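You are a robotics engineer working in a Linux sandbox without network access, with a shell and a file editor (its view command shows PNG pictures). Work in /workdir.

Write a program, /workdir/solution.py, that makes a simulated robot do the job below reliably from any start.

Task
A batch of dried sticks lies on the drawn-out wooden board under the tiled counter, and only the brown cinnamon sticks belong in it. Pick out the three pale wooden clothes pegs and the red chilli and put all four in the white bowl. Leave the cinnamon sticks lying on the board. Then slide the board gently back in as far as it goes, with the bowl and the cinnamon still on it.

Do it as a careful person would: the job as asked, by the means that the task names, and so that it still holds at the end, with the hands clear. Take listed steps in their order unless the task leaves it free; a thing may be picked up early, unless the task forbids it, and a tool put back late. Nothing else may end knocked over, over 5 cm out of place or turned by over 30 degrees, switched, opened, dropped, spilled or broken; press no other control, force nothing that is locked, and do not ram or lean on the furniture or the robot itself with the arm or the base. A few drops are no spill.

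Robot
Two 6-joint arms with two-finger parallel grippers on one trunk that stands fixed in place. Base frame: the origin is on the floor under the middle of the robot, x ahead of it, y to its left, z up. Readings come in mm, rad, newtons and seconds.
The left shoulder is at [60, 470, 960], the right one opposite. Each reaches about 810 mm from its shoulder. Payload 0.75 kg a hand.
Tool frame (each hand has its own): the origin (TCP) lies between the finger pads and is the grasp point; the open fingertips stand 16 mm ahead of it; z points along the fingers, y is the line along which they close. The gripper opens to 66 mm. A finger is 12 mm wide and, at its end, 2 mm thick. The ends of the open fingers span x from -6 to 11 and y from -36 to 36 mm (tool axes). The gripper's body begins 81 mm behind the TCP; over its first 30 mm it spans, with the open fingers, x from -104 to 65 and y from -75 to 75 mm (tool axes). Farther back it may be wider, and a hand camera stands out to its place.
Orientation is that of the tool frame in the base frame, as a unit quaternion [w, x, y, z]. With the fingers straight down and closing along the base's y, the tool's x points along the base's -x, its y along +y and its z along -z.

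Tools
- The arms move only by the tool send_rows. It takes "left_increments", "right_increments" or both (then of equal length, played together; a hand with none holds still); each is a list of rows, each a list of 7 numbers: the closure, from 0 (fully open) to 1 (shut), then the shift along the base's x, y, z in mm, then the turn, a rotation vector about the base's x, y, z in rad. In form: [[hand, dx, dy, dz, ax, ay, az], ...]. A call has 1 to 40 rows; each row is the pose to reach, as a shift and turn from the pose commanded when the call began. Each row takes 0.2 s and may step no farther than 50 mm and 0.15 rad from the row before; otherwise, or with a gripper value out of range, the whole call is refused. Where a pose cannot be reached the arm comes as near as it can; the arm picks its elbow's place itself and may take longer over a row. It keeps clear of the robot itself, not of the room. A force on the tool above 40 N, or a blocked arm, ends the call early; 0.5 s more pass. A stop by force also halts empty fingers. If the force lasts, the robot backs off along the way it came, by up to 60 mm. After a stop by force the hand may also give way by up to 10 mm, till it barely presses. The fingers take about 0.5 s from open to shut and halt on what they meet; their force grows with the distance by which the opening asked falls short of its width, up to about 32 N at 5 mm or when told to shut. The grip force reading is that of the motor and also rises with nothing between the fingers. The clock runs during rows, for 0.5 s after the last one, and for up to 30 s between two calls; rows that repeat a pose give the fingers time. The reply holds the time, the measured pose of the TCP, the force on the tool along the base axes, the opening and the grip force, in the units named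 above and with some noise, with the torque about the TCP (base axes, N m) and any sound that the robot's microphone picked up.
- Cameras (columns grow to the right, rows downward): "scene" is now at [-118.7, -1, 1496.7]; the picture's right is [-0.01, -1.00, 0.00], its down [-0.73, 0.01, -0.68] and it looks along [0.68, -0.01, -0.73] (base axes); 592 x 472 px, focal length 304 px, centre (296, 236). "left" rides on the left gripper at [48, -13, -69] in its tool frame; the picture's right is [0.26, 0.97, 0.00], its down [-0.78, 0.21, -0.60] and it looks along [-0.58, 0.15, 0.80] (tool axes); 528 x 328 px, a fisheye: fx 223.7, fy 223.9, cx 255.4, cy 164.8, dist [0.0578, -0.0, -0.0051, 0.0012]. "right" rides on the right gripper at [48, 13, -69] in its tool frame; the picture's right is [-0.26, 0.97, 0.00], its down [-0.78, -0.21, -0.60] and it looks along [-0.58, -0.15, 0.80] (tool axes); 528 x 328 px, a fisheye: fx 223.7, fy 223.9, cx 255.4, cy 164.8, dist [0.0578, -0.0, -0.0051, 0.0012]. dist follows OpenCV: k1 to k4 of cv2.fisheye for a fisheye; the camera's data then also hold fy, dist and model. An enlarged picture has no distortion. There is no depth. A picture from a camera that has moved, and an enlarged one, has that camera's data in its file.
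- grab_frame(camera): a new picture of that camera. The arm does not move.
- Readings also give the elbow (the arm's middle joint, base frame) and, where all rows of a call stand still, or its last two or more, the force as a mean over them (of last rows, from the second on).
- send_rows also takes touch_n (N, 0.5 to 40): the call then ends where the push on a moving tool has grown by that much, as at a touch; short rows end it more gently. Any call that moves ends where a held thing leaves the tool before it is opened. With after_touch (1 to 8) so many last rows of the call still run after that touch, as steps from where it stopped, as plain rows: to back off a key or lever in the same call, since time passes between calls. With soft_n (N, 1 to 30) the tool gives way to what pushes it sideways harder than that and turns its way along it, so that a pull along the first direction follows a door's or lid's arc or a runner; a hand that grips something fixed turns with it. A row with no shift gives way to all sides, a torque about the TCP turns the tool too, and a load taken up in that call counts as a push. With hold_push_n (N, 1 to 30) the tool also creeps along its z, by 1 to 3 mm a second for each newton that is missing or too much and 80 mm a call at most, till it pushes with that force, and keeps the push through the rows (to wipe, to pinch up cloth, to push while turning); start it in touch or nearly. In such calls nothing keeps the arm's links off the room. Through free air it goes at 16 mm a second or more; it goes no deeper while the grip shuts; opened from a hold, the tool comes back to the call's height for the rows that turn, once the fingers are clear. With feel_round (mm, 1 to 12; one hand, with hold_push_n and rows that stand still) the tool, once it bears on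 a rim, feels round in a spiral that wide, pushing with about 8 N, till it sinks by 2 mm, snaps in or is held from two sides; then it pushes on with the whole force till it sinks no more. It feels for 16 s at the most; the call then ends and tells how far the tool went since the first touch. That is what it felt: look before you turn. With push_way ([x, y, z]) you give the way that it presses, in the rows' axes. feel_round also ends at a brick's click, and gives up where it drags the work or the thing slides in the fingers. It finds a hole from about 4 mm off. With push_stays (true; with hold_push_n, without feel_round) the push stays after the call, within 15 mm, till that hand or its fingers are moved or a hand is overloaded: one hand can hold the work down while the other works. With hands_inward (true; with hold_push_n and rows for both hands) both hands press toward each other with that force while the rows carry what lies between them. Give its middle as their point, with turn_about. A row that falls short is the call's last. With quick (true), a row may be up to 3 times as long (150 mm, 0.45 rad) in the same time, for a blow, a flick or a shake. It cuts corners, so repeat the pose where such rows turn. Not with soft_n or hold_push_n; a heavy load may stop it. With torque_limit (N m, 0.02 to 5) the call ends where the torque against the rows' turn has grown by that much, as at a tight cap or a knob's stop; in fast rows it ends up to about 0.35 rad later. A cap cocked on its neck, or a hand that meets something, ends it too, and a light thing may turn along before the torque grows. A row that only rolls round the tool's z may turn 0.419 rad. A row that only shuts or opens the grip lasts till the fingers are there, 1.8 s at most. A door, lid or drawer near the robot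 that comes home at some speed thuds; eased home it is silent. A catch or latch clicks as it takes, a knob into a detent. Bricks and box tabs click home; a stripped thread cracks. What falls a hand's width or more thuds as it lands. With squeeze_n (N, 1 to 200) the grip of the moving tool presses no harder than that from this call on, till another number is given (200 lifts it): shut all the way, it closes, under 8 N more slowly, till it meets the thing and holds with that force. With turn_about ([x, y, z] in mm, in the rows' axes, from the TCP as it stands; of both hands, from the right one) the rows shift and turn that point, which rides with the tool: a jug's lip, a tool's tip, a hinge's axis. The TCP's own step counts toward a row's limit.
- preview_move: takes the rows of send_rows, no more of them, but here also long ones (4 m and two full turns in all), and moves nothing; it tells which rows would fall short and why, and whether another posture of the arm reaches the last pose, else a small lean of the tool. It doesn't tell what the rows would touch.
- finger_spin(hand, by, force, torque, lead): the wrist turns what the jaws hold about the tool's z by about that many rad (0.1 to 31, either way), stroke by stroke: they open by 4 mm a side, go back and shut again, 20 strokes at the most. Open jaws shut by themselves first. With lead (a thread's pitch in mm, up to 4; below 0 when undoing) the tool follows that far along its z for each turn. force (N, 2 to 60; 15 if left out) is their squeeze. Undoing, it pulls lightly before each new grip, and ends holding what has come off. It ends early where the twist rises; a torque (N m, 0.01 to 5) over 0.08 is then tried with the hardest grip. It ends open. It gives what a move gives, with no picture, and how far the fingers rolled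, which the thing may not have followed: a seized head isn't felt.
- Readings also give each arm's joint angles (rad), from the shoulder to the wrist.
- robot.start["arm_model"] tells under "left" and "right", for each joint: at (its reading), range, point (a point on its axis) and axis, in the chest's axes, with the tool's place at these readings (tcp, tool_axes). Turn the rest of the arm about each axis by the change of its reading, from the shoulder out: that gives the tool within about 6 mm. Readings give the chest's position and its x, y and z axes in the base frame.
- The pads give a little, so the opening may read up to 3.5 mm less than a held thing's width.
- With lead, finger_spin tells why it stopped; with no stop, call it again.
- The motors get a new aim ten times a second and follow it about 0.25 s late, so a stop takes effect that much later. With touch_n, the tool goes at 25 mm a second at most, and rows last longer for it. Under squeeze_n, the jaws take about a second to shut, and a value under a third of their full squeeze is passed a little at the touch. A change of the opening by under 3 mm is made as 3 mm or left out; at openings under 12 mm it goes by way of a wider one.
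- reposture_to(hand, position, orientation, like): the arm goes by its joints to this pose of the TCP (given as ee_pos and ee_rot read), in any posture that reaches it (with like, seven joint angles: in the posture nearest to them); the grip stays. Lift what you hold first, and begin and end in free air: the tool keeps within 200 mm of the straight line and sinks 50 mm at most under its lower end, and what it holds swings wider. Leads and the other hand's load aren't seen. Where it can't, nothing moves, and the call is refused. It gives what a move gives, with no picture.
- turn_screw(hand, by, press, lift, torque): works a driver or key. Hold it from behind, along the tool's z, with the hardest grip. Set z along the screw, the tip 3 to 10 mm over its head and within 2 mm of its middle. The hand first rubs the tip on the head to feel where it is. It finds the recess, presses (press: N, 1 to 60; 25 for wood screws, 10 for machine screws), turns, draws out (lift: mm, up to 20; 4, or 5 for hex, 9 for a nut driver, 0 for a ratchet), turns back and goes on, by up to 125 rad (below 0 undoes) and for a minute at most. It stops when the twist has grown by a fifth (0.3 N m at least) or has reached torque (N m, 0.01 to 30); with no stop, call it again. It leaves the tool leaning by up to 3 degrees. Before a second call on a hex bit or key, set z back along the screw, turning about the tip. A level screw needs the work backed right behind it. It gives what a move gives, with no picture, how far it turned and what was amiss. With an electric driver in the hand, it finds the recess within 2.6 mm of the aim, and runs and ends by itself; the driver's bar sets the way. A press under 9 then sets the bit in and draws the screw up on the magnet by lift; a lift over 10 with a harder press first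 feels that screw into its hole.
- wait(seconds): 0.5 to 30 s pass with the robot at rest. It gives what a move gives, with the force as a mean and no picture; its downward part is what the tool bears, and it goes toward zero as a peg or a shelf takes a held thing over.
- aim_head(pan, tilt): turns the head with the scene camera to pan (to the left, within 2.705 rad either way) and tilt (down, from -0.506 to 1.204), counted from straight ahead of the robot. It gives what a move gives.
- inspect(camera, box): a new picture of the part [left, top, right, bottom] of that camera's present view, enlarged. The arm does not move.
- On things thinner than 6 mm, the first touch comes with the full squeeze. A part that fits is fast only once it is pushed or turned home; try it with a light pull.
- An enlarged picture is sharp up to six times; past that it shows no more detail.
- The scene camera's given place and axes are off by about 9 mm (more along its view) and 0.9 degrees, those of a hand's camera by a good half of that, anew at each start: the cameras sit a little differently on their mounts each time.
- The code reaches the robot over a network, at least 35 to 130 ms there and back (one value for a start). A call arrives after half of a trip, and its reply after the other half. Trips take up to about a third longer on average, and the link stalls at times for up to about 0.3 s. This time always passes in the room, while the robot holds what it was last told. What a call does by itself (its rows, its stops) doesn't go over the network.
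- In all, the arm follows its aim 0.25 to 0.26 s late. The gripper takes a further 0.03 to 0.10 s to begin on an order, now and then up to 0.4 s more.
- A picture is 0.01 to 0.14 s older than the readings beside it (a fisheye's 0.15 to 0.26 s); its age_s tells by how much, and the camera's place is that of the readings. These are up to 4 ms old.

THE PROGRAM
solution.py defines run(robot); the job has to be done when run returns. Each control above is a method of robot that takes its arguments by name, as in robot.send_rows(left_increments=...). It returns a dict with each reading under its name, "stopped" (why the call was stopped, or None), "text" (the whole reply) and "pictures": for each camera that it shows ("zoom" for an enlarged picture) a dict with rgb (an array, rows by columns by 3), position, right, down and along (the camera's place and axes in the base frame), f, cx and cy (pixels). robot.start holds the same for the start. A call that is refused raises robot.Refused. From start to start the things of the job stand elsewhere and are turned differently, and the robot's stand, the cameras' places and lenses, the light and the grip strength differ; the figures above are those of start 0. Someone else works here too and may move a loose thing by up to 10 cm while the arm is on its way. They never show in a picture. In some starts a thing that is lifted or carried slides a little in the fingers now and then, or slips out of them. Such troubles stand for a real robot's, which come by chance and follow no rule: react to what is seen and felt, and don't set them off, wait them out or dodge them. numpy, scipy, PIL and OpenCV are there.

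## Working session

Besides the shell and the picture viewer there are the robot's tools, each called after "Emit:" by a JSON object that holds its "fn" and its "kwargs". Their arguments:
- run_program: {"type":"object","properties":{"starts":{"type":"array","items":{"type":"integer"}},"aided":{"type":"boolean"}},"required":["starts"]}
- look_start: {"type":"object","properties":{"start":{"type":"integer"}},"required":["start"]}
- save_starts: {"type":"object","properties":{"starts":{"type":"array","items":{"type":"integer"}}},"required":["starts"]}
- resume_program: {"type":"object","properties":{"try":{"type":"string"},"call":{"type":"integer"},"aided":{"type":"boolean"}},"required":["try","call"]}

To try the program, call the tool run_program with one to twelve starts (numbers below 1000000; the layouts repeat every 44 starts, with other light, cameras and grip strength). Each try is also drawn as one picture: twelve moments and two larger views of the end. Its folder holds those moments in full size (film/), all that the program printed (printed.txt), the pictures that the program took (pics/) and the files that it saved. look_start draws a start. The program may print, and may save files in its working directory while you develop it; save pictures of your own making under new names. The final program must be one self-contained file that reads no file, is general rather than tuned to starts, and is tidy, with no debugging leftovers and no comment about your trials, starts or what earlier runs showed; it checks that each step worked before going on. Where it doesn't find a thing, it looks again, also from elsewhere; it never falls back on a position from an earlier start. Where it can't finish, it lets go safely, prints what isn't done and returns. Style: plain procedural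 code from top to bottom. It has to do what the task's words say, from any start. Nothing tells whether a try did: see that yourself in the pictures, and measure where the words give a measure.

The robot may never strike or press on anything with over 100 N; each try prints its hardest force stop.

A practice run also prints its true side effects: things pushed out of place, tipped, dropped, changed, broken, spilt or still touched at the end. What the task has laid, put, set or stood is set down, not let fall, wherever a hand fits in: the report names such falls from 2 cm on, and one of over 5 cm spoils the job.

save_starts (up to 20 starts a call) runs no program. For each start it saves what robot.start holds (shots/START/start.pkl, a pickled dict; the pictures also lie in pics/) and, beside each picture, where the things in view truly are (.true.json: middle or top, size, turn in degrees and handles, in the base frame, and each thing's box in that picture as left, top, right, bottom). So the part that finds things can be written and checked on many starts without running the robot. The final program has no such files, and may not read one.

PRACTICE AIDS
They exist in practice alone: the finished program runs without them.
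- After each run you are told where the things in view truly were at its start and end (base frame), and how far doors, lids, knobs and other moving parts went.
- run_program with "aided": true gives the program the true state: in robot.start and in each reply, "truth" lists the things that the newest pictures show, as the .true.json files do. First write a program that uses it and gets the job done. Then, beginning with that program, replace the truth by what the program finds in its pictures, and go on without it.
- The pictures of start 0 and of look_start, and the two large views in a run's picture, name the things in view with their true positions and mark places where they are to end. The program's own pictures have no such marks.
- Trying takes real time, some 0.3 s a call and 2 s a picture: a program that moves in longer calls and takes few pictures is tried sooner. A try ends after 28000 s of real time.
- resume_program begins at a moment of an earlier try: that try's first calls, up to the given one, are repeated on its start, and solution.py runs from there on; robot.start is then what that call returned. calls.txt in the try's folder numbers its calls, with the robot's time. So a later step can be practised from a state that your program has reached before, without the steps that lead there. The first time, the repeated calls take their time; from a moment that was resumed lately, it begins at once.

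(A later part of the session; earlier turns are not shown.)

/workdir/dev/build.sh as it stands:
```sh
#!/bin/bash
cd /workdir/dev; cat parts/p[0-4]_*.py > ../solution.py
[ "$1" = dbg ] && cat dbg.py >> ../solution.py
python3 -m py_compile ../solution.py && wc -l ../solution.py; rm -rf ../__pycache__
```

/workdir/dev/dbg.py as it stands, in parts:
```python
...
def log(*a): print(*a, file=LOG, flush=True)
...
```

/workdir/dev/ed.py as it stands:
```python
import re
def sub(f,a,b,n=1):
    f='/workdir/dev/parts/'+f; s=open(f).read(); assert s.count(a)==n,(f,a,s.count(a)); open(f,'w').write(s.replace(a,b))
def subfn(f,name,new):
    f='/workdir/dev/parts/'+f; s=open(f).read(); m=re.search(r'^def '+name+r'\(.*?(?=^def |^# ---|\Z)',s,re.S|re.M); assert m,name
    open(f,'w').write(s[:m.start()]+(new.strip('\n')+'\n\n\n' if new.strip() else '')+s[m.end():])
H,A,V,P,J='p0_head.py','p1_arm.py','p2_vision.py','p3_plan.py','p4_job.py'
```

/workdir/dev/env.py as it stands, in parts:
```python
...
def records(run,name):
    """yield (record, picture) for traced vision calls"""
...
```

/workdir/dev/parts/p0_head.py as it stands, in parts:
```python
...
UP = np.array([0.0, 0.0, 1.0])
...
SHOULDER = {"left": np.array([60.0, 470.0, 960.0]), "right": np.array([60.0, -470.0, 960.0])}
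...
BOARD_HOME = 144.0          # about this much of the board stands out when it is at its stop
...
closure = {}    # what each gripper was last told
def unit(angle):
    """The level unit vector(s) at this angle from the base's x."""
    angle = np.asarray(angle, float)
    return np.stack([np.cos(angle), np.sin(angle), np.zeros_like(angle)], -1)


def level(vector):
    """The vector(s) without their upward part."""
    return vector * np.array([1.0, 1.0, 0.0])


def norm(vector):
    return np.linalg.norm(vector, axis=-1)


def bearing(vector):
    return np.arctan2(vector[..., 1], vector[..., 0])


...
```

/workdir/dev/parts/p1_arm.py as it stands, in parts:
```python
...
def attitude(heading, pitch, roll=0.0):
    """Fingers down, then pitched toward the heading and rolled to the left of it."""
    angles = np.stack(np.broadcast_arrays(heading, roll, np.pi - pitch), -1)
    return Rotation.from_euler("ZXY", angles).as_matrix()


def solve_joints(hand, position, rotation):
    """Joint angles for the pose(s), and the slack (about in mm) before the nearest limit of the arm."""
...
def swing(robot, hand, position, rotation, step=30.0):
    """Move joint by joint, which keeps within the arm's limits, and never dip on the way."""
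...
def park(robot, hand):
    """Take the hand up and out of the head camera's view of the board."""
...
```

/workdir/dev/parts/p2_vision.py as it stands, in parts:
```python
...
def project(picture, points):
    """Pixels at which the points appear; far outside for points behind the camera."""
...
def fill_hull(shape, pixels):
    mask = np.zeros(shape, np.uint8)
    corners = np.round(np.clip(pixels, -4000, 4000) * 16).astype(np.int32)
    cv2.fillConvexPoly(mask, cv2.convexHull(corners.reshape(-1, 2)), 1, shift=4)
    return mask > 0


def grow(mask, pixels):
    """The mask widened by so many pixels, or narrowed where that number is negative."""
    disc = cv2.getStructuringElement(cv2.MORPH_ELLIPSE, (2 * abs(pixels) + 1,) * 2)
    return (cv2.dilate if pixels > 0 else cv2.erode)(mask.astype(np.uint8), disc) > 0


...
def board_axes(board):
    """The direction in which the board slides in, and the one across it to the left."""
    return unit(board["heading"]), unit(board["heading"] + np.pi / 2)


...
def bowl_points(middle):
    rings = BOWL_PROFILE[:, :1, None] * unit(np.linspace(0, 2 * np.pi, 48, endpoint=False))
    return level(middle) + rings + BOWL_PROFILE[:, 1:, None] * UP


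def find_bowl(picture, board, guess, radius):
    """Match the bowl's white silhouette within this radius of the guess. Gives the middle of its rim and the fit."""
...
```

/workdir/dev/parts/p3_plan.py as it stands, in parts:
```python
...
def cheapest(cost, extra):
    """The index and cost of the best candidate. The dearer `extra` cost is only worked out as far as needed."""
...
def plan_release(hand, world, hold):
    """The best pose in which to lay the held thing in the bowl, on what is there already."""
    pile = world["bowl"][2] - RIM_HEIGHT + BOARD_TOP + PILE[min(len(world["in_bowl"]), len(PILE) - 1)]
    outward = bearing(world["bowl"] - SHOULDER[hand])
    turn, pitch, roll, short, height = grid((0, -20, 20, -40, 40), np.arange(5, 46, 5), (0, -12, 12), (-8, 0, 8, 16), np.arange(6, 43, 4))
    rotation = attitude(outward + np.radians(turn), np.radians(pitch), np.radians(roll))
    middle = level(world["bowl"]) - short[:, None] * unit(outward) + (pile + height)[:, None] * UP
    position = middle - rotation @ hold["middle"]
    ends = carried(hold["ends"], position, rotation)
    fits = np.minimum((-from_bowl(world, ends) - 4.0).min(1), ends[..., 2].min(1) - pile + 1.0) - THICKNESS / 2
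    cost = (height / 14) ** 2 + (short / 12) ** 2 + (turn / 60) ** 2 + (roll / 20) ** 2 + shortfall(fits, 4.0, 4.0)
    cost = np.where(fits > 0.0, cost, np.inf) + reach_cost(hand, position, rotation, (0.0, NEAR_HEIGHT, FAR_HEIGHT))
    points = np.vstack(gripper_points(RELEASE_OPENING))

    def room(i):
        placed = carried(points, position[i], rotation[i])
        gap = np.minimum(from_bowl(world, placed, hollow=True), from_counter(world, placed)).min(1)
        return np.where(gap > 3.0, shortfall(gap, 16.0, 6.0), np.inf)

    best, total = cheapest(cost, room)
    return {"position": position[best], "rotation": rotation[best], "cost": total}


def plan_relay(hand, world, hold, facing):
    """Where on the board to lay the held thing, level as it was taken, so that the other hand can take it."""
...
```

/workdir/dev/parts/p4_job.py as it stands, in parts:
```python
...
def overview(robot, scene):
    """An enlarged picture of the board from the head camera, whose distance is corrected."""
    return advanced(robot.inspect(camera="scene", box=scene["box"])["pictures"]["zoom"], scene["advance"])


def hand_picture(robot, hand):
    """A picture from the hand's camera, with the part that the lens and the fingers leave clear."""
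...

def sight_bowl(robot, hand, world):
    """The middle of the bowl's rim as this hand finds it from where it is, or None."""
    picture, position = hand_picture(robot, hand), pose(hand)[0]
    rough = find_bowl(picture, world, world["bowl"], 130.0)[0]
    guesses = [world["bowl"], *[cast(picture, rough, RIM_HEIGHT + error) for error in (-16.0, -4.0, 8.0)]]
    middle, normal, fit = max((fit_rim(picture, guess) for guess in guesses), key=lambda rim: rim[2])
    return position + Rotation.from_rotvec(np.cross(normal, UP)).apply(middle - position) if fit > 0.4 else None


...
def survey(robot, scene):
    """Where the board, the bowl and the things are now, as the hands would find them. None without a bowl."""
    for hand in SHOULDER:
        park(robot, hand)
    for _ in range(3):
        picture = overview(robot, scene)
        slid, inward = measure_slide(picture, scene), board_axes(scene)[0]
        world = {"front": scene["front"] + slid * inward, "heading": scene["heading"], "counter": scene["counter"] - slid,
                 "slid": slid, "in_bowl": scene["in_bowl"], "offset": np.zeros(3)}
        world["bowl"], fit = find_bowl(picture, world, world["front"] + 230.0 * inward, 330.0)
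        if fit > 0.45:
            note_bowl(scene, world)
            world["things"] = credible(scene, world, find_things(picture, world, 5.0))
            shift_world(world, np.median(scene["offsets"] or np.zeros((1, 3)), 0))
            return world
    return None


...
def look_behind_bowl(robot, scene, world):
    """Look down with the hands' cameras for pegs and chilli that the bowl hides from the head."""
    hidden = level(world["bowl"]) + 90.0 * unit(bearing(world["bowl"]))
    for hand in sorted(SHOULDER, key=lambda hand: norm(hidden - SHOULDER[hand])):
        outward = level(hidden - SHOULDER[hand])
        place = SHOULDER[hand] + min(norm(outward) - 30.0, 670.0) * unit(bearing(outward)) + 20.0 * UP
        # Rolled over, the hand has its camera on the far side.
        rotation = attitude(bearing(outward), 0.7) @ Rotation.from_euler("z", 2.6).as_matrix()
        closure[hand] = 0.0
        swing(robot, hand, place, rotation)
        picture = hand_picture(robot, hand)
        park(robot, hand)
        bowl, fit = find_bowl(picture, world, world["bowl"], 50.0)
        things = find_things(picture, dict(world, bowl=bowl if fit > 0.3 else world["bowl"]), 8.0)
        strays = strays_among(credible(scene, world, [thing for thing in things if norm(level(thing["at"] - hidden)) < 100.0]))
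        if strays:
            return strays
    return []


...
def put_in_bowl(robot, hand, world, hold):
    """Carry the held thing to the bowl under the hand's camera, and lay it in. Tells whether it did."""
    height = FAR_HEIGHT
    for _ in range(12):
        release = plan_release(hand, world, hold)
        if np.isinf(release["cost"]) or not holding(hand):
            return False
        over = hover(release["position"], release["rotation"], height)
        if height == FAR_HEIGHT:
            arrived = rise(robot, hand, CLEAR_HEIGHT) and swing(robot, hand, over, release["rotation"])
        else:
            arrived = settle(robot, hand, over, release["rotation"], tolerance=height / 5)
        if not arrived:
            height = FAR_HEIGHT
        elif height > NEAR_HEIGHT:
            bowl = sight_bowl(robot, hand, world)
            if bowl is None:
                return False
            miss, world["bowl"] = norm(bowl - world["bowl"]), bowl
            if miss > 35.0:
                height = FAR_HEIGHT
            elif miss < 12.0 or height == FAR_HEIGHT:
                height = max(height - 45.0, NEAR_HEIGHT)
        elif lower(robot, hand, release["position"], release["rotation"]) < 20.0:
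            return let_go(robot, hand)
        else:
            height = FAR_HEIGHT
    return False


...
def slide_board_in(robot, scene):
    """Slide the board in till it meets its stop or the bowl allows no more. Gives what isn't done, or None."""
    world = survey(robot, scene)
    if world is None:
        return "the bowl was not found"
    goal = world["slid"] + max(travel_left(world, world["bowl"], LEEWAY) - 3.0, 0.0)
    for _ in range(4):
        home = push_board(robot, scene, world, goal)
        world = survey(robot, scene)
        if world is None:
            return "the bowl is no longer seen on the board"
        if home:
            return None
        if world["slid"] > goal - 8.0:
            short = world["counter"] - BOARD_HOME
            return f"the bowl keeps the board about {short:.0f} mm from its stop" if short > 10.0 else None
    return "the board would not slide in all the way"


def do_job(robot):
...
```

```bash
cd /workdir; ls; ls dev; python3 dev/moves.py 2>&1 | grep -v push_board | cut -c1-170 | tail -60
```

```text
dev
pics
runs
shots
solution.py
start0
a.png
build.sh
cal1.py
cal2.py
dbg.py
e1.py
e2.py
e3.py
e4.py
e5.py
e6.py
ed.py
env.py
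fr.py
fr2.py
lb.sh
lib0.py
lv.sh
m0.png
m1.png
m2.png
m3.png
mean.npy
mkexp.sh
mm.py
mont.py
moves.py
parts
parts_v1
parts_v2
parts_v3
parts_v4
reach.py
rim.py
s2.py
summ.py
t1.py
t2.py
t3.py
t4.py
t_lift.py
t_rim.py
t_sag.py
t_seq.py
tb.py
tb2.py
tb3.py
tb4.py
tb5.py
tp.py
tp2.py
tv.py
tv10.py
tv11.py
tv12.py
tv13.py
tv14.py
tv15.py
tv2.py
tv3.py
tv4.py
tv5.py
tv6.py
tv7.py
tv8.py
tv9.py
util.py
021_start65 #38 peg moved 81 in close_in; tcp dist 122 -> 73
021_start86 #41 peg moved 66 in close_in; tcp dist 126 -> 73
021_start86 #43 peg moved 31 in close_in; tcp dist 88 -> 64
023_start111 #73 peg moved 91 in close_in; tcp dist 126 -> 83
023_start45 #43 peg moved 30 in close_in; tcp dist 80 -> 44
023_start47 #80 peg moved 65 in close_in; tcp dist 81 -> 45
023_start54 #131 LOST in pick [ 556. -191.  902.]
023_start76 #15 chilli moved 76 in close_in; tcp dist 79 -> 44
024_start56 #39 peg moved 97 in close_in; tcp dist 120 -> 71
024_start60 #11 chilli moved 55 in close_in; tcp dist 74 -> 43
024_start61 #9 chilli moved 57 in close_in; tcp dist 129 -> 73
024_start68 #12 chilli moved 57 in close_in; tcp dist 74 -> 40
024_start91 #46 peg moved 62 in close_in; tcp dist 84 -> 41
024_start98 #41 peg moved 71 in close_in; tcp dist 68 -> 42
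026_start74 #66 peg moved 75 in close_in; tcp dist 120 -> 73
026_start85 #11 chilli moved 69 in close_in; tcp dist 93 -> 56
026_start87 #12 chilli moved 31 in close_in; tcp dist 89 -> 52
```

```bash
cd /workdir; cat dev/dbg.py; cat dev/lv.sh dev/lb.sh; cat dev/tv7.py
```

```text
# ================= debug wrapper (practice only)
import functools, pickle, time, traceback
np.set_printoptions(precision=1, suppress=True, linewidth=200)
LOG = open("log.txt", "w"); REC = []
def log(*a): print(*a, file=LOG, flush=True)
def _ang(R):
    a = Rotation.from_matrix(R).as_euler('ZXY', degrees=True); return (round(a[0]), round((360 - a[2]) % 360 - 180), round(a[1]))
def _fmt(v):
        return '{' + ' '.join(f"{k}={_fmt(x)}" for k, x in v.items() if k not in ('rgb', 'clear', 'right', 'down', 'along', 'dist', 'box', 'offsets')) + '}'
    if isinstance(v, (list, tuple)): return '[' + ', '.join(_fmt(x) for x in v) + ']'
    if isinstance(v, np.ndarray): return str(_ang(v)) if v.shape == (3, 3) else str(v)
    if isinstance(v, (float, np.floating)): return f"{v:.2f}"
    return str(v)
class Spy:
    def __init__(s, r): s.r = r; s.n = 0; s.truth = {}
    def __getattr__(s, k):
        f = getattr(s.r, k)
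        if k in ('start', 'Refused'): return f
        def g(**kw):
            r = f(**kw); s.n += 1
            if r.get('truth') and r.get('pictures'):
                s.truth = r['truth']
                log('      TRUTH', ' '.join(f"{t['name'].split()[-1]}{[round(x) for x in t['centre']]}{t.get('yaw', t.get('now'))}" + (f"T{t['tilt']}" if t.get('tilt') else '') for t in s.truth))
            if k == 'send_rows':
                h = 'left' if 'left_increments' in kw else 'right'; rows = kw[h + '_increments']
                extra = [l for l in r['text'].split('\n') if not l.startswith(('left_', 'right_', 'chest', 'head', 'clock', 'left joints', 'right joints'))]
                log(f"   #{s.n} t{r['clock']:.0f} {h[0]} n{len(rows)} d{np.array(rows[-1][1:4])} a{np.degrees(rows[-1][4:])} -> {np.array(r[h+'_ee_pos'])} F{np.array(r[h+'_wrist_force'])} op{r[h+'_opening']} g{r[h+'_grasp_force']}", r['stopped'] or '', ' '.join(extra)[:300])
                CALLS.append((s.n, h, rows, {k: v for k, v in r.items() if k.startswith(h) or k in ('clock', 'stopped')}))
                if r['stopped'] or any(w in r['text'] for w in ('thud', 'knock', 'clink', 'heard')): print(f"#{s.n}", (r['stopped'] or ' '.join(extra))[:90])
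            else: log(f"   #{s.n} {k} {kw}")
            return r
        return g
CALLS = []
def _trace(name):
    f = globals()[name]
    @functools.wraps(f)
    def g(*a, **k):
        if name in BIG: log(f"> {name}", _fmt([x for x in a[1:] if not (isinstance(x, dict) and ('things' in x or 'box' in x))]))
        snap = pickle.dumps([({kk: vv for kk, vv in x.items() if kk not in ('rgb', 'clear')} if isinstance(x, dict) else x) for x in a]) if name in KEEP else None
        r = f(*a, **k)
        if name in KEEP: REC.append(dict(name=name, call=SPY.n, args=pickle.loads(snap), result=r, truth=SPY.truth, latest={k: v for k, v in latest.items() if k.startswith(('left', 'right'))}))
        log(f"< {name}", _fmt(r))
        if name in SAY and (not r or name in ('lay_on_board', 'look_behind_bowl')): print(f"#{SPY.n} {name}", _fmt(r)[:100])
        return r
    globals()[name] = g
BIG = ('close_in', 'pick', 'put_in_bowl', 'lay_on_board', 'draw_bowl', 'hook_bowl', 'push_board', 'lower', 'settle', 'look_behind_bowl')
KEEP = ('find_again', 'find_bowl', 'find_things', 'measure_slide')
SAY = ('close_in', 'hook_bowl', 'pick', 'put_in_bowl', 'lay_on_board', 'look_behind_bowl')
for _n in BIG + ('find_board', 'survey', 'find_again', 'find_bowl', 'find_things', 'measure_slide', 'plan_relay', 'shut', 'plan_draw', 'plan_hook', 'sight_bowl', 'fit_rim', 'plan_push', 'choose', 'plan_lift'): _trace(_n)
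_run = run
def run(robot):
    global SPY
    SPY = Spy(robot); t0 = time.time()
    try: _run(SPY)
    except Exception: traceback.print_exc(); print(traceback.format_exc()[-900:])
    print('calls', SPY.n, 'clock', latest['clock'], 'real', round(time.time() - t0))
    pickle.dump(dict(rec=REC, calls=CALLS), open('rec.pkl', 'wb'))
#!/bin/bash
# lv.sh RUNDIR FROM TO [truth pattern] : log between two call numbers
awk -v a=$2 -v b=$3 '{ if (match($0,/^   #[0-9]+ /)) n=substr($0,5,RLENGTH-5)+0 } n>=a && n<=b {print}' $1/log.txt | grep -v "^< find_things\|^< survey\|^< measure\|^< settle\|^> settle\|^< fit_rim\|^< find_bowl\|grab_frame\|inspect" | sed -e 's/stops so far.*//' -e 's/  */ /g' | awk '/TRUTH/{ if ($0==last) next; last=$0 } {print}' | cut -c1-${W:-230}
#!/bin/bash
# bowl draws of a run
python3 - "$1" <<'PY'
import re,sys
last=None
for l in open(sys.argv[1]+'/log.txt'):
    m=re.search(r'TRUTH.*bowl\[(\d+), (-?\d+), (\d+)\](\S+)',l)
    if m: x,y=int(m[1]),int(m[2]); cur=f"true u{(x+y)*.7071:.0f} v{(y-x)*.7071:.0f} {m[4]}"
    if l.startswith('< survey'):
        m=re.search(r'front=\[\s*(\S+)\s+(\S+).*counter=(\S+) slid=(\S+).*bowl=\[\s*(\S+)\s+(\S+).*bowl_place=\[(.*?)\]',l)
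        if m:
            fx,fy,bx,by=map(float,(m[1],m[2],m[5],m[6])); sv=f"seen u{(bx-fx+by-fy)*.7071:.0f} v{(by-fy-bx+fx)*.7071:.0f} place[{m[7]}] counter {m[3]} slid {m[4]}"
    if l.startswith('< plan_draw'): print(cur,'|',sv,'|',l.strip())
    if l.startswith('< plan_hook') and 'inf' not in l: print('      ',re.sub(r'position=\[.*?\] ','',l.strip()))
    if l.startswith('< sight_bowl None'): print('       sight None')
PY
exec(open('/workdir/dev/env.py').read())
ims=[]
for spec in sys.argv[1:]:
  run,calls=spec.split(':'); calls=list(map(int,calls.split(',')))
  for r,p in records('/workdir/runs/'+run,'find_again'):
    if r['call'] not in calls: continue
    _,w,t,rad=r['args']; pts,col,seen=board_view(p,w,t['at'],80,0.5,2.0); pr=evidence(*board_view(p,w,t['at'],80,1.0,2.0)[1:],1.0)[t['kind']]
    a=np.clip(np.exp(col)*(.5+.5*seen[...,None]),0,255).astype(np.uint8).copy(); b=cv2.resize(np.dstack([pr*255]*3).astype(np.uint8),a.shape[:2])
    s=find_again(p,w,t,rad)
    for k in(-1,1): cv2.circle(a,tuple((2*(s['at']+k*unit(s['yaw'])*LENGTH[t['kind']]/2-pts[0,0]))[:2].round().astype(int).tolist()),3,(0,255,0),-1)
    cv2.putText(a,f"{run[4:]} {r['call']} {s['fit']:.2f}",(3,14),0,.5,(255,255,255),1)
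    raw=cv2.resize((p['rgb']*(.6+.4*p['clear'][...,None])).astype(np.uint8),(517,321))
    ims.append(np.hstack([raw,a,b]))
ims+=[ims[0]*0]*(-len(ims)%2)
M=np.vstack([np.hstack(ims[i:i+2]) for i in range(0,len(ims),2)])
util.save('/workdir/dev/m0.png',cv2.resize(M,None,fx=.8,fy=.8,interpolation=cv2.INTER_AREA))
```

```bash
cd /workdir/dev; cp -r parts parts_v5; python3 - <<'EOF'
from ed import *
sub(P,'(-8, 0, 8, 16), np.arange(6, 43, 4))','(-8, 0, 8, 16), np.arange(6, 39, 4))')
sub(P,'''    best, total = cheapest(cost, room)
    return {"position": position[best], "rotation": rotation[best], "cost": total}


def plan_relay''','''    best, total = cheapest(cost, room)
    return {"position": position[best], "rotation": rotation[best], "fall": height[best], "cost": total}


def plan_relay''')
sub(J,'''release["rotation"]) < 20.0:''','''release["rotation"]) < min(20.0, 45.0 - release["fall"]):''')
sub(J,'''def sight_bowl(''','''def look_down(robot, hand, spot):
    """A picture of this spot from as nearly straight above as the hand reaches."""
    outward = level(spot - SHOULDER[hand])
    place = SHOULDER[hand] + np.clip(norm(outward) - 30.0, 480.0, 670.0) * unit(bearing(outward)) + 20.0 * UP
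    closure[hand] = 0.0
    # Rolled over, the hand has its camera on the far side.
    swing(robot, hand, place, attitude(bearing(outward), 0.7) @ Rotation.from_euler("z", 2.6).as_matrix())
    picture = hand_picture(robot, hand)
    park(robot, hand)
    return picture


def sight_bowl(''')
sub(J,'''        outward = level(hidden - SHOULDER[hand])
        place = SHOULDER[hand] + min(norm(outward) - 30.0, 670.0) * unit(bearing(outward)) + 20.0 * UP
        # Rolled over, the hand has its camera on the far side.
        rotation = attitude(bearing(outward), 0.7) @ Rotation.from_euler("z", 2.6).as_matrix()
        closure[hand] = 0.0
        swing(robot, hand, place, rotation)
        picture = hand_picture(robot, hand)
        park(robot, hand)
''','''        picture = look_down(robot, hand, hidden)
''')
sub(J,'''    for _ in range(3):
        picture = overview(robot, scene)
''','''    # Where the head doesn't find the bowl in two pictures, each hand looks for it.
    for hand in (None, None, *SHOULDER):
        picture = overview(robot, scene)
''')
sub(J,'''        world["bowl"], fit = find_bowl(picture, world, world["front"] + 230.0 * inward, 330.0)
''','''        middle = world["front"] + 230.0 * inward
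        world["bowl"], fit = find_bowl(look_down(robot, hand, middle) if hand else picture, world, middle, 330.0)
''')
EOF
./build.sh dbg; cat env.py; ls ../runs | tail -40; grep -n "look_behind\|find_bowl" ../runs/025_start56/log.txt | cut -c1-200 | head -20
```

```text
1302 ../solution.py
import sys,time,pickle,json,glob,os; sys.path.insert(0,'/workdir/dev')
import util
exec(''.join(open(f).read() for f in sorted(glob.glob('/workdir/dev/parts/p[0-4]_*.py'))))
np.set_printoptions(precision=1, suppress=True, linewidth=200)
KIND={'dolly peg':'peg','dried chilli':'chilli','cinnamon stick':'cinnamon','soup bowl':'bowl'}
class Fake:
    def __init__(s,p,h): s.p=p; s.h=h
    def grab_frame(s,camera): return {'pictures':{s.h:s.p}}
def records(run,name):
    """yield (record, picture) for traced vision calls"""
    D=pickle.load(open(run+'/rec.pkl','rb'))
    files=[(f,json.load(open(f))) for f in sorted(glob.glob(run+'/pics/*.json')) if not f.endswith('true.json') and '/000_' not in f and not f.endswith('scene.json')]
    calls=sorted({r['call'] for r in D['rec']})
    files=files[1:]
    if len(files)!=len(calls): print('mismatch',run,len(files),len(calls))
    for r in D['rec']:
        if r['name']!=name: continue
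        f=files[calls.index(r['call'])][0][:-5]+'.png'; p=util.load(f); h=f[:-4].split('_')[-1]
        if h!='zoom':
            latest.update(r['latest']); p=hand_picture(Fake(p,h),h)
        else: p['position']=r['args'][0]['position']
        r['hand']=h; r['file']=f
        yield r,p
def true_near(r,kind,at):
    c=[t for t in r['truth'] if KIND.get(t['name'])==kind]
    return min(c,key=lambda t:norm(level(np.array(t['centre'])-at))) if c else None
022_start7
022_start8
022_start9
023_start111
023_start45
023_start46
023_start47
023_start48
023_start50
023_start52
023_start54
023_start55
023_start58
023_start62
023_start76
024_start106
024_start56
024_start57
024_start59
024_start60
024_start61
024_start63
024_start64
024_start66
024_start68
024_start91
024_start98
025_start56
026_start69
026_start70
026_start71
026_start72
026_start74
026_start78
026_start79
026_start80
026_start81
026_start84
026_start85
026_start87
10:< find_bowl [[576.7 -29.2 861. ], 0.87]
13:> look_behind_bowl []
20:< find_bowl [[556.5 -33.4 861. ], 0.45]
22:< look_behind_bowl [{kind=peg at=[662.  -71.8 806. ] yaw=-1.50 fit=0.68 tried=[]}, {kind=peg at=[635.9  40.9 806. ] yaw=-0.97 fit=0.29 tried=[]}]
62:< find_bowl [[540.9 -53.9 861. ], 0.49]
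71:< find_bowl [[547.8 -50.8 861. ], 0.44]
83:< find_bowl [[551.5 -47.2 861. ], 0.35]
108:< find_bowl [[576.4 -29.1 861. ], 0.85]
111:> look_behind_bowl []
118:< find_bowl [[555.4 -35.3 861. ], 0.49]
120:< look_behind_bowl [{kind=peg at=[618.6  56.3 806. ] yaw=-0.62 fit=0.37 tried=[]}]
132:< find_bowl [[576.3 -29.1 861. ], 0.85]
135:> look_behind_bowl []
142:< find_bowl [[555.3 -34.7 861. ], 0.49]
144:< look_behind_bowl [{kind=peg at=[621.8  53.9 806. ] yaw=-0.69 fit=0.35 tried=[{hand=left position=[597.2  79.5 814.8] rotation=(-71, 45, 0) opening=46.00 offset=-21.60 cost=5.35}]}]
156:< find_bowl [[576.3 -29.1 861. ], 0.85]
159:> look_behind_bowl []
166:< find_bowl [[555.3 -34.9 861. ], 0.48]
174:< find_bowl [[557.1 -41.  861. ], 0.66]
176:< look_behind_bowl []
```

```bash
cd /workdir/dev; cat > t_down.py <<'EOF'
exec(open('/workdir/dev/env.py').read())
import itertools
for run in sorted(glob.glob('/workdir/runs/02[3-6]_*')):
    if not os.path.exists(run+'/rec.pkl'): continue
    if 'look_behind' not in open(run+'/log.txt').read(): continue
    for r,p in records(run,'find_bowl'):
        if r['hand']=='zoom' or r['args'][3]!=50.0: continue
        w=r['args'][1]; mid=w['front']+230*board_axes(w)[0]
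        b,f=find_bowl(p,w,mid,330.0)
        # without the bowl
        q=dict(p); m=fill_hull(p['rgb'].shape[:2],project(p,bowl_points(b))); m=grow(m,10)
        rgb=p['rgb'].copy(); rgb[m]=np.median(rgb[grow(m,15)&~m],0); q['rgb']=rgb
        print(run[-12:],r['call'],r['hand'],b,round(float(f),2),'was',r['result'],'| no bowl',find_bowl(q,w,mid,330.0))
for h in SHOULDER:
    for rad in (400,480,560,670):
        for br in (-0.8,0,0.8):
            place=SHOULDER[h]+rad*unit(br)+20*UP
            print(round(float(solve_joints(h,place,attitude(br,0.7)@Rotation.from_euler('z',2.6).as_matrix())[1])),end=' ')
    print()
EOF
python3 t_down.py
```

```text
mismatch /workdir/runs/025_start56 43 42
/025_start56 70 right [554.1 -35.4 861. ] 0.63 was (array([557.1, -41. , 861. ]), np.float32(0.6574291)) | no bowl (array([ 774.4, -173.7,  861. ]), np.float32(0.33698687))
/025_start56 107 right [530.2 -63.3 861. ] 0.6 was (array([531.9, -71.7, 861. ]), np.float32(0.6202202)) | no bowl (array([ 778.6, -181.9,  861. ]), np.float32(0.3106165))
21 21 21 24 24 24 24 24 24 24 24 24 
21 21 21 24 24 24 24 24 24 24 24 24 
```

```bash
cd /workdir/dev; python3 - <<'EOF'
from ed import *
sub(J,'''            short = world["counter"] - BOARD_HOME
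            return f"the bowl keeps the board about {short:.0f} mm from its stop" if short > 10.0 else None
''','''            short = world["counter"] - BOARD_HOME
            if short > 10.0:
                print(f"The board is in as far as the bowl allows, about {short:.0f} mm short of its own stop.")
            return None
''')
EOF
./build.sh dbg
```

```text
1304 ../solution.py
```

Emit:
{"fn": "run_program", "kwargs": {"starts": [54,47,62,44,89,90,92,93,94,95,96,97], "aided": true}}

```text
start 54: the program ran to its end; ended at 310 s after 211 calls; force stops 0; side effects: none; picture: runs/027_start54/film.png
truly, at the start (base frame, mm): dried chilli middle [396.0, 37.0, 806.0], turned -17.0 degrees; soup bowl middle [619.0, 30.0, 830.0], turned -57.0 degrees; dolly peg middle [419.0, 127.0, 805.0], turned 113.0 degrees; dolly peg middle [471.0, 197.0, 805.0], turned -34.0 degrees; dolly peg middle [588.0, -152.0, 805.0], turned 93.0 degrees; pull-out board middle [693.0, 179.0, 786.0], slid to 200.0 (shut 0.0, open 200.0); cinnamon stick middle [671.0, -134.0, 804.0], turned -45.0 degrees; cinnamon stick middle [706.0, -98.0, 804.0], turned -45.0 degrees
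truly, at the end (base frame, mm): soup bowl middle [636.0, 68.0, 830.0], turned -51.0 degrees; dolly peg middle [628.0, 58.0, 823.0], turned 143.0 degrees; dolly peg middle [637.0, 67.0, 822.0], turned -36.0 degrees; dolly peg middle [635.0, 74.0, 831.0], turned 40.0 degrees; pull-out board middle [840.0, 327.0, 786.0], slid to -8.8 (shut 0.0, open 200.0)
truly, parts that move: pull-out board slides from 0 (shut) to 200 (open) mm: 200 at the start, -8.8 to 200 on the way, -8.8 at the end
The board is in as far as the bowl allows, about 112 mm short of its own stop.
calls 211 clock 309.4 real 993

start 47: the program ran to its end; ended at 302 s after 199 calls; force stops 0; side effects: none; picture: runs/027_start47/film.png
truly, at the start (base frame, mm): dried chilli middle [460.0, 78.0, 806.0], turned -137.0 degrees; soup bowl middle [558.0, -30.0, 830.0], turned 144.0 degrees; dolly peg middle [428.0, 114.0, 805.0], turned 21.0 degrees; dolly peg middle [554.0, 187.0, 805.0], turned -45.0 degrees; dolly peg middle [695.0, -170.0, 805.0], turned 140.0 degrees; pull-out board middle [728.0, 144.0, 786.0], slid to 200.0 (shut 0.0, open 200.0)
truly, at the end (base frame, mm): dried chilli middle [733.0, 143.0, 810.0], turned -137.0 degrees; soup bowl middle [730.0, 144.0, 830.0], turned 146.0 degrees; dolly peg middle [726.0, 149.0, 823.0], turned 40.0 degrees; dolly peg middle [733.0, 147.0, 833.0], turned -41.0 degrees; dolly peg middle [738.0, 130.0, 835.0], turned -152.0 degrees; pull-out board middle [930.0, 346.0, 786.0], slid to -85.4 (shut 0.0, open 200.0)
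truly, parts that move: pull-out board slides from 0 (shut) to 200 (open) mm: 200 at the start, -85.4 to 200 on the way, -85.4 at the end
#41 close_in None
The board is in as far as the bowl allows, about 36 mm short of its own stop.
calls 199 clock 301.9 real 915

start 62: the program ran to its end; ended at 311 s after 203 calls; force stops 0; side effects: dried chilli was let fall 2 cm into its place; picture: runs/027_start62/film.png
truly, at the start (base frame, mm): dried chilli middle [516.0, 161.0, 806.0], turned 130.0 degrees; soup bowl middle [605.0, 25.0, 830.0], turned -45.0 degrees; dolly peg middle [414.0, 45.0, 805.0], turned 11.0 degrees; dolly peg middle [495.0, 122.0, 805.0], turned 149.0 degrees; dolly peg middle [556.0, -109.0, 805.0], turned 116.0 degrees; pull-out board middle [728.0, 144.0, 786.0], slid to 200.0 (shut 0.0, open 200.0)
truly, at the end (base frame, mm): dried chilli middle [715.0, 156.0, 810.0], turned 158.0 degrees; soup bowl middle [713.0, 159.0, 830.0], turned -27.0 degrees; dolly peg middle [712.0, 167.0, 829.0], turned -7.0 degrees; dolly peg middle [710.0, 155.0, 822.0], turned 148.0 degrees; dolly peg middle [719.0, 163.0, 841.0], turned 64.0 degrees; pull-out board middle [873.0, 289.0, 786.0], slid to -5.4 (shut 0.0, open 200.0)
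truly, parts that move: pull-out board slides from 0 (shut) to 200 (open) mm: 200 at the start, -5.4 to 200 on the way, -5.4 at the end
The board is in as far as the bowl allows, about 115 mm short of its own stop.
calls 203 clock 310.8 real 966

start 44: the program ran to its end; ended at 313 s after 216 calls; force stops 0; side effects: none; picture: runs/027_start44/film.png
truly, at the start (base frame, mm): dried chilli middle [490.0, 126.0, 806.0], turned -116.0 degrees; soup bowl middle [662.0, 153.0, 830.0], turned -45.0 degrees; dolly peg middle [488.0, 216.0, 805.0], turned -34.0 degrees; dolly peg middle [598.0, 301.0, 805.0], turned -45.0 degrees; dolly peg middle [684.0, -110.0, 805.0], turned -10.0 degrees; pull-out board middle [728.0, 215.0, 786.0], slid to 200.0 (shut 0.0, open 200.0)
truly, at the end (base frame, mm): dried chilli middle [694.0, 190.0, 810.0], turned -25.0 degrees; soup bowl middle [694.0, 185.0, 830.0], turned -45.0 degrees; dolly peg middle [691.0, 180.0, 822.0], turned -27.0 degrees; dolly peg middle [679.0, 172.0, 825.0], turned -31.0 degrees; dolly peg middle [682.0, 195.0, 831.0], turned 32.0 degrees; pull-out board middle [926.0, 413.0, 786.0], slid to -80.1 (shut 0.0, open 200.0)
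truly, parts that move: pull-out board slides from 0 (shut) to 200 (open) mm: 200 at the start, -80.1 to 200 on the way, -80.1 at the end
The board is in as far as the bowl allows, about 40 mm short of its own stop.
calls 216 clock 312.8 real 945

start 89: the program ran to its end; ended at 461 s after 316 calls; force stops 0; side effects: none; picture: runs/027_start89/film.png
truly, at the start (base frame, mm): dried chilli middle [487.0, 46.0, 806.0], turned 46.0 degrees; soup bowl middle [615.0, -48.0, 830.0], turned 54.0 degrees; dolly peg middle [501.0, 117.0, 805.0], turned -38.0 degrees; dolly peg middle [593.0, 91.0, 805.0], turned 49.0 degrees; dolly peg middle [706.0, -169.0, 805.0], turned -45.0 degrees; pull-out board middle [763.0, 179.0, 786.0], slid to 200.0 (shut 0.0, open 200.0)
truly, at the end (base frame, mm): dried chilli middle [795.0, 148.0, 810.0], turned 41.0 degrees; soup bowl middle [795.0, 144.0, 830.0], turned 59.0 degrees; dolly peg middle [796.0, 150.0, 833.0], turned -150.0 degrees; dolly peg middle [793.0, 147.0, 822.0], turned 51.0 degrees; dolly peg middle [801.0, 154.0, 844.0], turned 38.0 degrees; pull-out board middle [976.0, 392.0, 786.0], slid to -100.7 (shut 0.0, open 200.0)
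truly, parts that move: pull-out board slides from 0 (shut) to 200 (open) mm: 200 at the start, -100.7 to 200 on the way, -100.7 at the end
#62 pick None
#85 pick None
#164 lay_on_board None
#212 stopped in row 2 (right hand): the held thing left the tool; the commanded pose is now the
#213 pick None
#232 stopped in row 2 (right hand): the held thing left the tool; the commanded pose is now the
#233 pick None
The board is in as far as the bowl allows, about 17 mm short of its own stop.
calls 316 clock 461.4 real 1380

start 90: the program ran to its end; ended at 352 s after 235 calls; force stops 0; side effects: none; picture: runs/027_start90/film.png
truly, at the start (base frame, mm): dried chilli middle [386.0, 109.0, 806.0], turned -37.0 degrees; soup bowl middle [620.0, 111.0, 830.0], turned -45.0 degrees; dolly peg middle [443.0, 199.0, 805.0], turned -135.0 degrees; dolly peg middle [556.0, 260.0, 805.0], turned -45.0 degrees; dolly peg middle [600.0, -68.0, 805.0], turned -107.0 degrees; pull-out board middle [693.0, 179.0, 786.0], slid to 200.0 (shut 0.0, open 200.0)
truly, at the end (base frame, mm): dried chilli middle [646.0, 150.0, 810.0], turned -28.0 degrees; soup bowl middle [646.0, 151.0, 830.0], turned -37.0 degrees; dolly peg middle [646.0, 153.0, 822.0], turned 151.0 degrees; dolly peg middle [639.0, 153.0, 833.0], turned -27.0 degrees; dolly peg middle [634.0, 148.0, 843.0], turned -126.0 degrees; pull-out board middle [894.0, 380.0, 786.0], slid to -84.2 (shut 0.0, open 200.0)
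truly, parts that move: pull-out board slides from 0 (shut) to 200 (open) mm: 200 at the start, -84.2 to 200 on the way, -84.2 at the end
The board is in as far as the bowl allows, about 37 mm short of its own stop.
calls 235 clock 351.8 real 1045

start 92: the program ran to its end; ended at 335 s after 228 calls; force stops 1, the hardest at 40 N; side effects: none; picture: runs/027_start92/film.png
truly, at the start (base frame, mm): dried chilli middle [452.0, 26.0, 806.0], turned 59.0 degrees; soup bowl middle [624.0, 45.0, 830.0], turned 37.0 degrees; dolly peg middle [550.0, 182.0, 805.0], turned -45.0 degrees; dolly peg middle [585.0, 218.0, 805.0], turned -45.0 degrees; dolly peg middle [670.0, -146.0, 805.0], turned -109.0 degrees; pull-out board middle [728.0, 144.0, 786.0], slid to 200.0 (shut 0.0, open 200.0)
truly, at the end (base frame, mm): dried chilli middle [657.0, 87.0, 810.0], turned 147.0 degrees; soup bowl middle [653.0, 80.0, 830.0], turned 42.0 degrees; dolly peg middle [658.0, 88.0, 823.0], turned -32.0 degrees; dolly peg middle [653.0, 76.0, 821.0], turned -33.0 degrees; dolly peg middle [644.0, 88.0, 833.0], turned -125.0 degrees; pull-out board middle [893.0, 309.0, 786.0], slid to -33.0 (shut 0.0, open 200.0)
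truly, parts that move: pull-out board slides from 0 (shut) to 200 (open) mm: 200 at the start, -33 to 200 on the way, -33 at the end
#12 close_in None
#42 stopped in row 4 (left hand): the force on the tool passed its limit at 40 N (the readings
The board is in as far as the bowl allows, about 92 mm short of its own stop.
calls 228 clock 334.7 real 1013

start 93: the program ran to its end; ended at 327 s after 214 calls; force stops 0; side effects: dried chilli was let fall 3 cm into its place; picture: runs/027_start93/film.png
truly, at the start (base frame, mm): dried chilli middle [511.0, -68.0, 806.0], turned 122.0 degrees; soup bowl middle [622.0, -16.0, 830.0], turned 35.0 degrees; dolly peg middle [520.0, 151.0, 805.0], turned -24.0 degrees; dolly peg middle [426.0, 127.0, 805.0], turned 144.0 degrees; dolly peg middle [671.0, -202.0, 805.0], turned -59.0 degrees; pull-out board middle [728.0, 144.0, 786.0], slid to 200.0 (shut 0.0, open 200.0)
truly, at the end (base frame, mm): dried chilli middle [748.0, 124.0, 810.0], turned -132.0 degrees; soup bowl middle [750.0, 124.0, 830.0], turned 43.0 degrees; dolly peg middle [746.0, 119.0, 843.0], turned -143.0 degrees; dolly peg middle [753.0, 129.0, 833.0], turned 46.0 degrees; dolly peg middle [751.0, 125.0, 822.0], turned 49.0 degrees; pull-out board middle [892.0, 308.0, 786.0], slid to -31.7 (shut 0.0, open 200.0)
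truly, parts that move: pull-out board slides from 0 (shut) to 200 (open) mm: 200 at the start, -31.7 to 200 on the way, -31.7 at the end
#126 put_in_bowl False
#136 lay_on_board None
The board is in as far as the bowl allows, about 92 mm short of its own stop.
calls 214 clock 327.2 real 1054

start 94: the program ran to its end; ended at 299 s after 197 calls; force stops 0; side effects: none; picture: runs/027_start94/film.png
truly, at the start (base frame, mm): dried chilli middle [418.0, 23.0, 806.0], turned 150.0 degrees; soup bowl middle [605.0, 9.0, 830.0], turned 47.0 degrees; dolly peg middle [448.0, 178.0, 805.0], turned 59.0 degrees; dolly peg middle [461.0, 68.0, 805.0], turned -61.0 degrees; dolly peg middle [624.0, -158.0, 805.0], turned -49.0 degrees; pull-out board middle [693.0, 179.0, 786.0], slid to 200.0 (shut 0.0, open 200.0); cinnamon stick middle [669.0, -132.0, 804.0], turned -45.0 degrees; cinnamon stick middle [704.0, -96.0, 804.0], turned -45.0 degrees
truly, at the end (base frame, mm): dried chilli middle [732.0, 141.0, 810.0], turned 129.0 degrees; soup bowl middle [732.0, 143.0, 830.0], turned 41.0 degrees; dolly peg middle [732.0, 141.0, 822.0], turned 130.0 degrees; dolly peg middle [728.0, 149.0, 833.0], turned -47.0 degrees; dolly peg middle [725.0, 146.0, 843.0], turned 31.0 degrees; pull-out board middle [852.0, 338.0, 786.0], slid to -24.8 (shut 0.0, open 200.0)
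truly, parts that move: pull-out board slides from 0 (shut) to 200 (open) mm: 200 at the start, -24.8 to 200 on the way, -24.8 at the end
The board is in as far as the bowl allows, about 96 mm short of its own stop.
calls 197 clock 298.9 real 895

start 95: the program ran to its end; ended at 316 s after 226 calls; force stops 0; side effects: dried chilli was let fall 2 cm into its place; picture: runs/027_start95/film.png
truly, at the start (base frame, mm): dried chilli middle [460.0, -3.0, 806.0], turned -42.0 degrees; soup bowl middle [623.0, 36.0, 830.0], turned -59.0 degrees; dolly peg middle [400.0, 78.0, 805.0], turned -27.0 degrees; dolly peg middle [530.0, 162.0, 805.0], turned -45.0 degrees; dolly peg middle [535.0, -75.0, 805.0], turned -40.0 degrees; pull-out board middle [728.0, 144.0, 786.0], slid to 200.0 (shut 0.0, open 200.0)
truly, at the end (base frame, mm): soup bowl middle [641.0, 76.0, 830.0], turned -65.0 degrees; dolly peg middle [642.0, 78.0, 822.0], turned -42.0 degrees; dolly peg middle [629.0, 74.0, 819.0], turned -42.0 degrees; dolly peg middle [629.0, 60.0, 826.0], turned -38.0 degrees; pull-out board middle [882.0, 298.0, 786.0], slid to -17.9 (shut 0.0, open 200.0)
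truly, parts that move: pull-out board slides from 0 (shut) to 200 (open) mm: 200 at the start, -17.9 to 200 on the way, -17.9 at the end
The board is in as far as the bowl allows, about 104 mm short of its own stop.
calls 226 clock 315.9 real 970

start 96: the program ran to its end; ended at 271 s after 191 calls; force stops 0; side effects: none; picture: runs/027_start96/film.png
truly, at the start (base frame, mm): dried chilli middle [434.0, 101.0, 806.0], turned 22.0 degrees; soup bowl middle [540.0, -45.0, 830.0], turned 41.0 degrees; dolly peg middle [471.0, 153.0, 805.0], turned 124.0 degrees; dolly peg middle [528.0, 161.0, 805.0], turned -45.0 degrees; dolly peg middle [665.0, -185.0, 805.0], turned -141.0 degrees; pull-out board middle [728.0, 144.0, 786.0], slid to 200.0 (shut 0.0, open 200.0)
truly, at the end (base frame, mm): dried chilli middle [729.0, 147.0, 810.0], turned 40.0 degrees; soup bowl middle [727.0, 146.0, 830.0], turned 41.0 degrees; dolly peg middle [723.0, 140.0, 842.0], turned 133.0 degrees; dolly peg middle [722.0, 141.0, 831.0], turned -50.0 degrees; dolly peg middle [724.0, 154.0, 822.0], turned -154.0 degrees; pull-out board middle [943.0, 359.0, 786.0], slid to -104.4 (shut 0.0, open 200.0)
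truly, parts that move: pull-out board slides from 0 (shut) to 200 (open) mm: 200 at the start, -104.4 to 200 on the way, -104.4 at the end
The board is in as far as the bowl allows, about 17 mm short of its own stop.
calls 191 clock 270.9 real 846

start 97: the program ran to its end; ended at 234 s after 153 calls; force stops 0; side effects: bowl was pushed out of place; picture: runs/027_start97/film.png
truly, at the start (base frame, mm): dried chilli middle [461.0, 152.0, 806.0], turned -100.0 degrees; soup bowl middle [682.0, 102.0, 830.0], turned -45.0 degrees; dolly peg middle [583.0, 215.0, 805.0], turned -45.0 degrees; dolly peg middle [618.0, 250.0, 805.0], turned -45.0 degrees; dolly peg middle [718.0, -93.0, 805.0], turned 80.0 degrees; pull-out board middle [728.0, 144.0, 786.0], slid to 200.0 (shut 0.0, open 200.0)
truly, at the end (base frame, mm): dried chilli middle [532.0, -11.0, 810.0], turned -13.0 degrees; soup bowl middle [533.0, -7.0, 830.0], turned -26.0 degrees; dolly peg middle [533.0, -10.0, 822.0], turned -21.0 degrees; dolly peg middle [536.0, -11.0, 833.0], turned -17.0 degrees; dolly peg middle [722.0, -94.0, 805.0], turned 82.0 degrees; pull-out board middle [728.0, 144.0, 786.0], slid to 200.0 (shut 0.0, open 200.0)
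truly, parts that move: pull-out board slides from 0 (shut) to 200 (open) mm: 200 at the start, 199.5 to 200 on the way, 200 at the end
Not done: the robot refused a step (row 1 steps farther than a row can; nothing moved).
calls 152 clock 234.0 real 695
```

```bash
cd /workdir; W=220 dev/lv.sh runs/027_start97 120 160
```

```text
 #120 t185 l n3 d[8.6 8.4 6. ] a[ 0.4 0.6 -0. ] -> [473.2 -47.4 862.7] F[-12.6 14.3 -0.1] op47.9 g0.1 
< hook_bowl True
 #121 t187 l n7 d[-9.3 11.6 74.4] a[0. 0. 0.] -> [465. -35.2 915. ] F[ 2.3 -3.1 -6.5] op47.9 g0.1 
 #122 t191 l n17 d[-215. 475.2 195. ] a[11.6 33. 61.3] -> [ 255.7 434.4 1143.9] F[ 8. -4.1 7. ] op47.9 g0.1 
 TRUTH chilli[532, -11, 810]-13.0 bowl[533, -7, 830]-26.0 peg[534, -10, 822]-21.0 peg[536, -11, 833]-17.0T1 peg[719, -93, 805]80.0 board[728, 144, 786]199.7
< draw_bowl True
< choose [16.81, {kind=peg at=[711. -92.4 806. ] yaw=1.41 fit=0.86 tried=[]}, {hand=right position=[ 699.6 -121.8 814.8] rotation=(46, 45, 0) opening=46.00 offset=-21.60 cost=6.66}, True]
> close_in [{kind=peg at=[711. -92.4 806. ] yaw=1.41 fit=0.86 tried=[]}, {hand=right position=[ 699.6 -121.8 814.8] rotation=(46, 45, 0) opening=46.00 offset=-21.60 cost=6.66}]
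 #125 t198 r n19 d[ 391.8 257. -198. ] a[ 17. -42.7 43.2] -> [ 636.3 -187.8 911. ] F[-20.7 -7.9 2. ] op45.9 g0.1 
 TRUTH chilli[532, -11, 810]-13.0 bowl[533, -7, 830]-26.0 peg[534, -10, 822]-21.0 peg[536, -11, 833]-17.0T1 peg[719, -93, 805]80.0 board[728, 144, 786]199.7 stick[795, 3, 804]-45.0 stick[830, 38, 804]-45.0
< find_again {kind=peg at=[730.3 -83.4 806. ] yaw=1.33 fit=0.86}
 #127 t201 r n5 d[ 36. 29.5 -37.2] a[ 5.1 -6.2 -4.9] -> [ 673. -158.2 872.4] F[-19.3 -7.7 5.7] op45.9 g0.0 
< find_again {kind=peg at=[735.2 -81.5 806. ] yaw=1.31 fit=0.84}
 #129 t203 r n5 d[ 32.6 27.3 -28.6] a[ 0.2 0.2 -0.9] -> [ 707.1 -131.6 844.7] F[-29.3 -12.3 4.7] op45.9 g0.1 
< find_again {kind=peg at=[738.5 -80.6 806. ] yaw=1.31 fit=0.76}
 #131 t205 r n3 d[-0.6 2.2 2.2] a[-6.1 -5. 0.1] -> [ 707.1 -127.3 840.3] F[-4.9 -2.8 1.7] op45.9 g0.1 
 #132 t206 r n2 d[-0.6 -2.1 6.6] a[ 0. -0.5 -0.3] -> [ 704.9 -129.9 832.7] F[25.8 9.8 -5. ] op45.9 g0.1 
 #133 t207 r n2 d[ 1.6 0.5 14.2] a[ 0.7 -1. 0.2] -> [ 704.3 -128.9 836.8] F[29.1 12.8 -8.9] op45.9 g0.0 
 #134 t208 r n2 d[ 2.2 -0.5 10.1] a[ 0.2 -0.8 -0.1] -> [ 705.5 -128.5 844.1] F[24.2 11.3 -7.4] op45.9 g0.0 
< find_again {kind=peg at=[739.6 -82. 806. ] yaw=1.26 fit=0.58}
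 #136 t210 r n3 d[ 1.9 -2. -0.3] a[ 6.3 4.9 -3. ] -> [ 706.7 -130.3 848.9] F[-10.5 -2.4 -4.8] op45.9 g0.0 
< find_again {kind=peg at=[737.9 -82.7 806. ] yaw=1.30 fit=0.85}
< close_in {hand=right position=[ 719.7 -121.6 813.8] rotation=(40, 52, 0) opening=46.00 offset=-32.40 cost=13.62}
> pick [{kind=peg at=[738. -82.3 806. ] yaw=1.30 fit=0.86 tried=[]}, {hand=right position=[ 719.7 -121.6 813.8] rotation=(40, 52, 0) opening=46.00 offset=-32.40 cost=13.62}]
> lower [right, [ 719.7 -121.6 799.8], (40, 52, 0)]
 #138 t212 r n5 d[ 13. 8.7 -12. ] a[0.3 0.5 2.7] -> [ 723.6 -119.6 863.8] F[-34.2 -13.1 2.7] op45.9 g0.1 
 #139 t213 r n4 d[ -3.9 -2. -12. ] a[-1.5 1.9 0.1] -> [ 721.1 -122.3 853.1] F[-30.3 -12.7 4.5] op45.9 g0.1 
 #140 t215 r n4 d[ -1.4 0.7 -12. ] a[0.1 0.1 0.1] -> [ 721.1 -122.5 846.5] F[7.1 3.9 5. ] op45.9 g0.0 
 #141 t216 r n4 d[ -1.4 0.9 -12. ] a[-0. 0.5 0.1] -> [ 718.8 -121.8 832.8] F[-9.8 -2.8 4.1] op45.9 g0.2 
 #142 t218 r n4 d[ 0.9 0.2 -12. ] a[-0.2 -0.1 -0.3] -> [ 718.9 -122.6 819.3] F[-25. -10.2 8. ] op45.9 g0.0 
 #143 t219 r n3 d[ 0.8 1. -7.8] a[-0.1 -0.5 0.1] -> [ 721.5 -120.8 819.1] F[-18.5 -8.3 9.8] op45.9 g0.0 
 #144 t220 r n3 d[-1.8 -0.8 -7.7] a[-0.2 0.4 0.6] -> [ 722.2 -119.6 819. ] F[4.4 1.6 8.8] op45.9 g0.0 
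 #145 t222 r n3 d[-2.5 -2. -7.7] a[-1. 0.9 0.2] -> [ 721.8 -119.8 819. ] F[32.1 11.2 6.5] op45.6 g0.1 
 #146 t223 r n3 d[-2.1 -1.8 -7.7] a[-0.9 0.8 0.2] -> [ 720.8 -120.7 819.1] F[30.2 10.9 8.9] op45.9 g0.0 
 #147 t224 r n3 d[-1.1 -0.9 -7.7] a[-0.7 0.7 0.5] -> [ 720.7 -120.7 819.1] F[27.6 10.7 9.2] op45.6 g0.0 right hand out of reach, approached as far as the arm can: row 1 (row 1: joint 2 at its end (1 is at the shoulder); 
 #148 t225 r n3 d[-1. -0.9 -7.7] a[-0.7 0.7 0.5] -> [ 720.1 -121.2 818.9] F[30.1 12.9 10. ] op45.6 g0.0 right hand out of reach, approached as far as the arm can: row 2 (row 2: joint 2 at its end (1 is at the shoulder); 
 #149 t226 r n3 d[-0.4 -0.4 -7.6] a[-0.7 0.5 0.4] -> [ 719.6 -121.5 819. ] F[15. 7.9 11.9] op45.9 g0.0 right hand out of reach, approached as far as the arm can: row 2 (row 2: joint 2 at its end (1 is at the shoulder); s
 #150 t228 r n9 d[-20.3 -10.7 114.7] a[0. 0. 0.] -> [ 686.9 -137.4 865.9] F[30.2 13. -6.8] op45.9 g0.0 
 #151 t230 r n6 d[-12.2 -6.5 69.1] a[0. 0. 0.] -> [ 677.5 -142.9 934.3] F[20.8 9. -4.7] op45.9 g0.2 
 #152 t234 r n16 d[-427.5 -297.1 175.7] a[-16.6 44.2 -38.8] -> [ 256.8 -438.1 1146.6] F[10.1 3.9 9.7] op45.9 g0.1 
```

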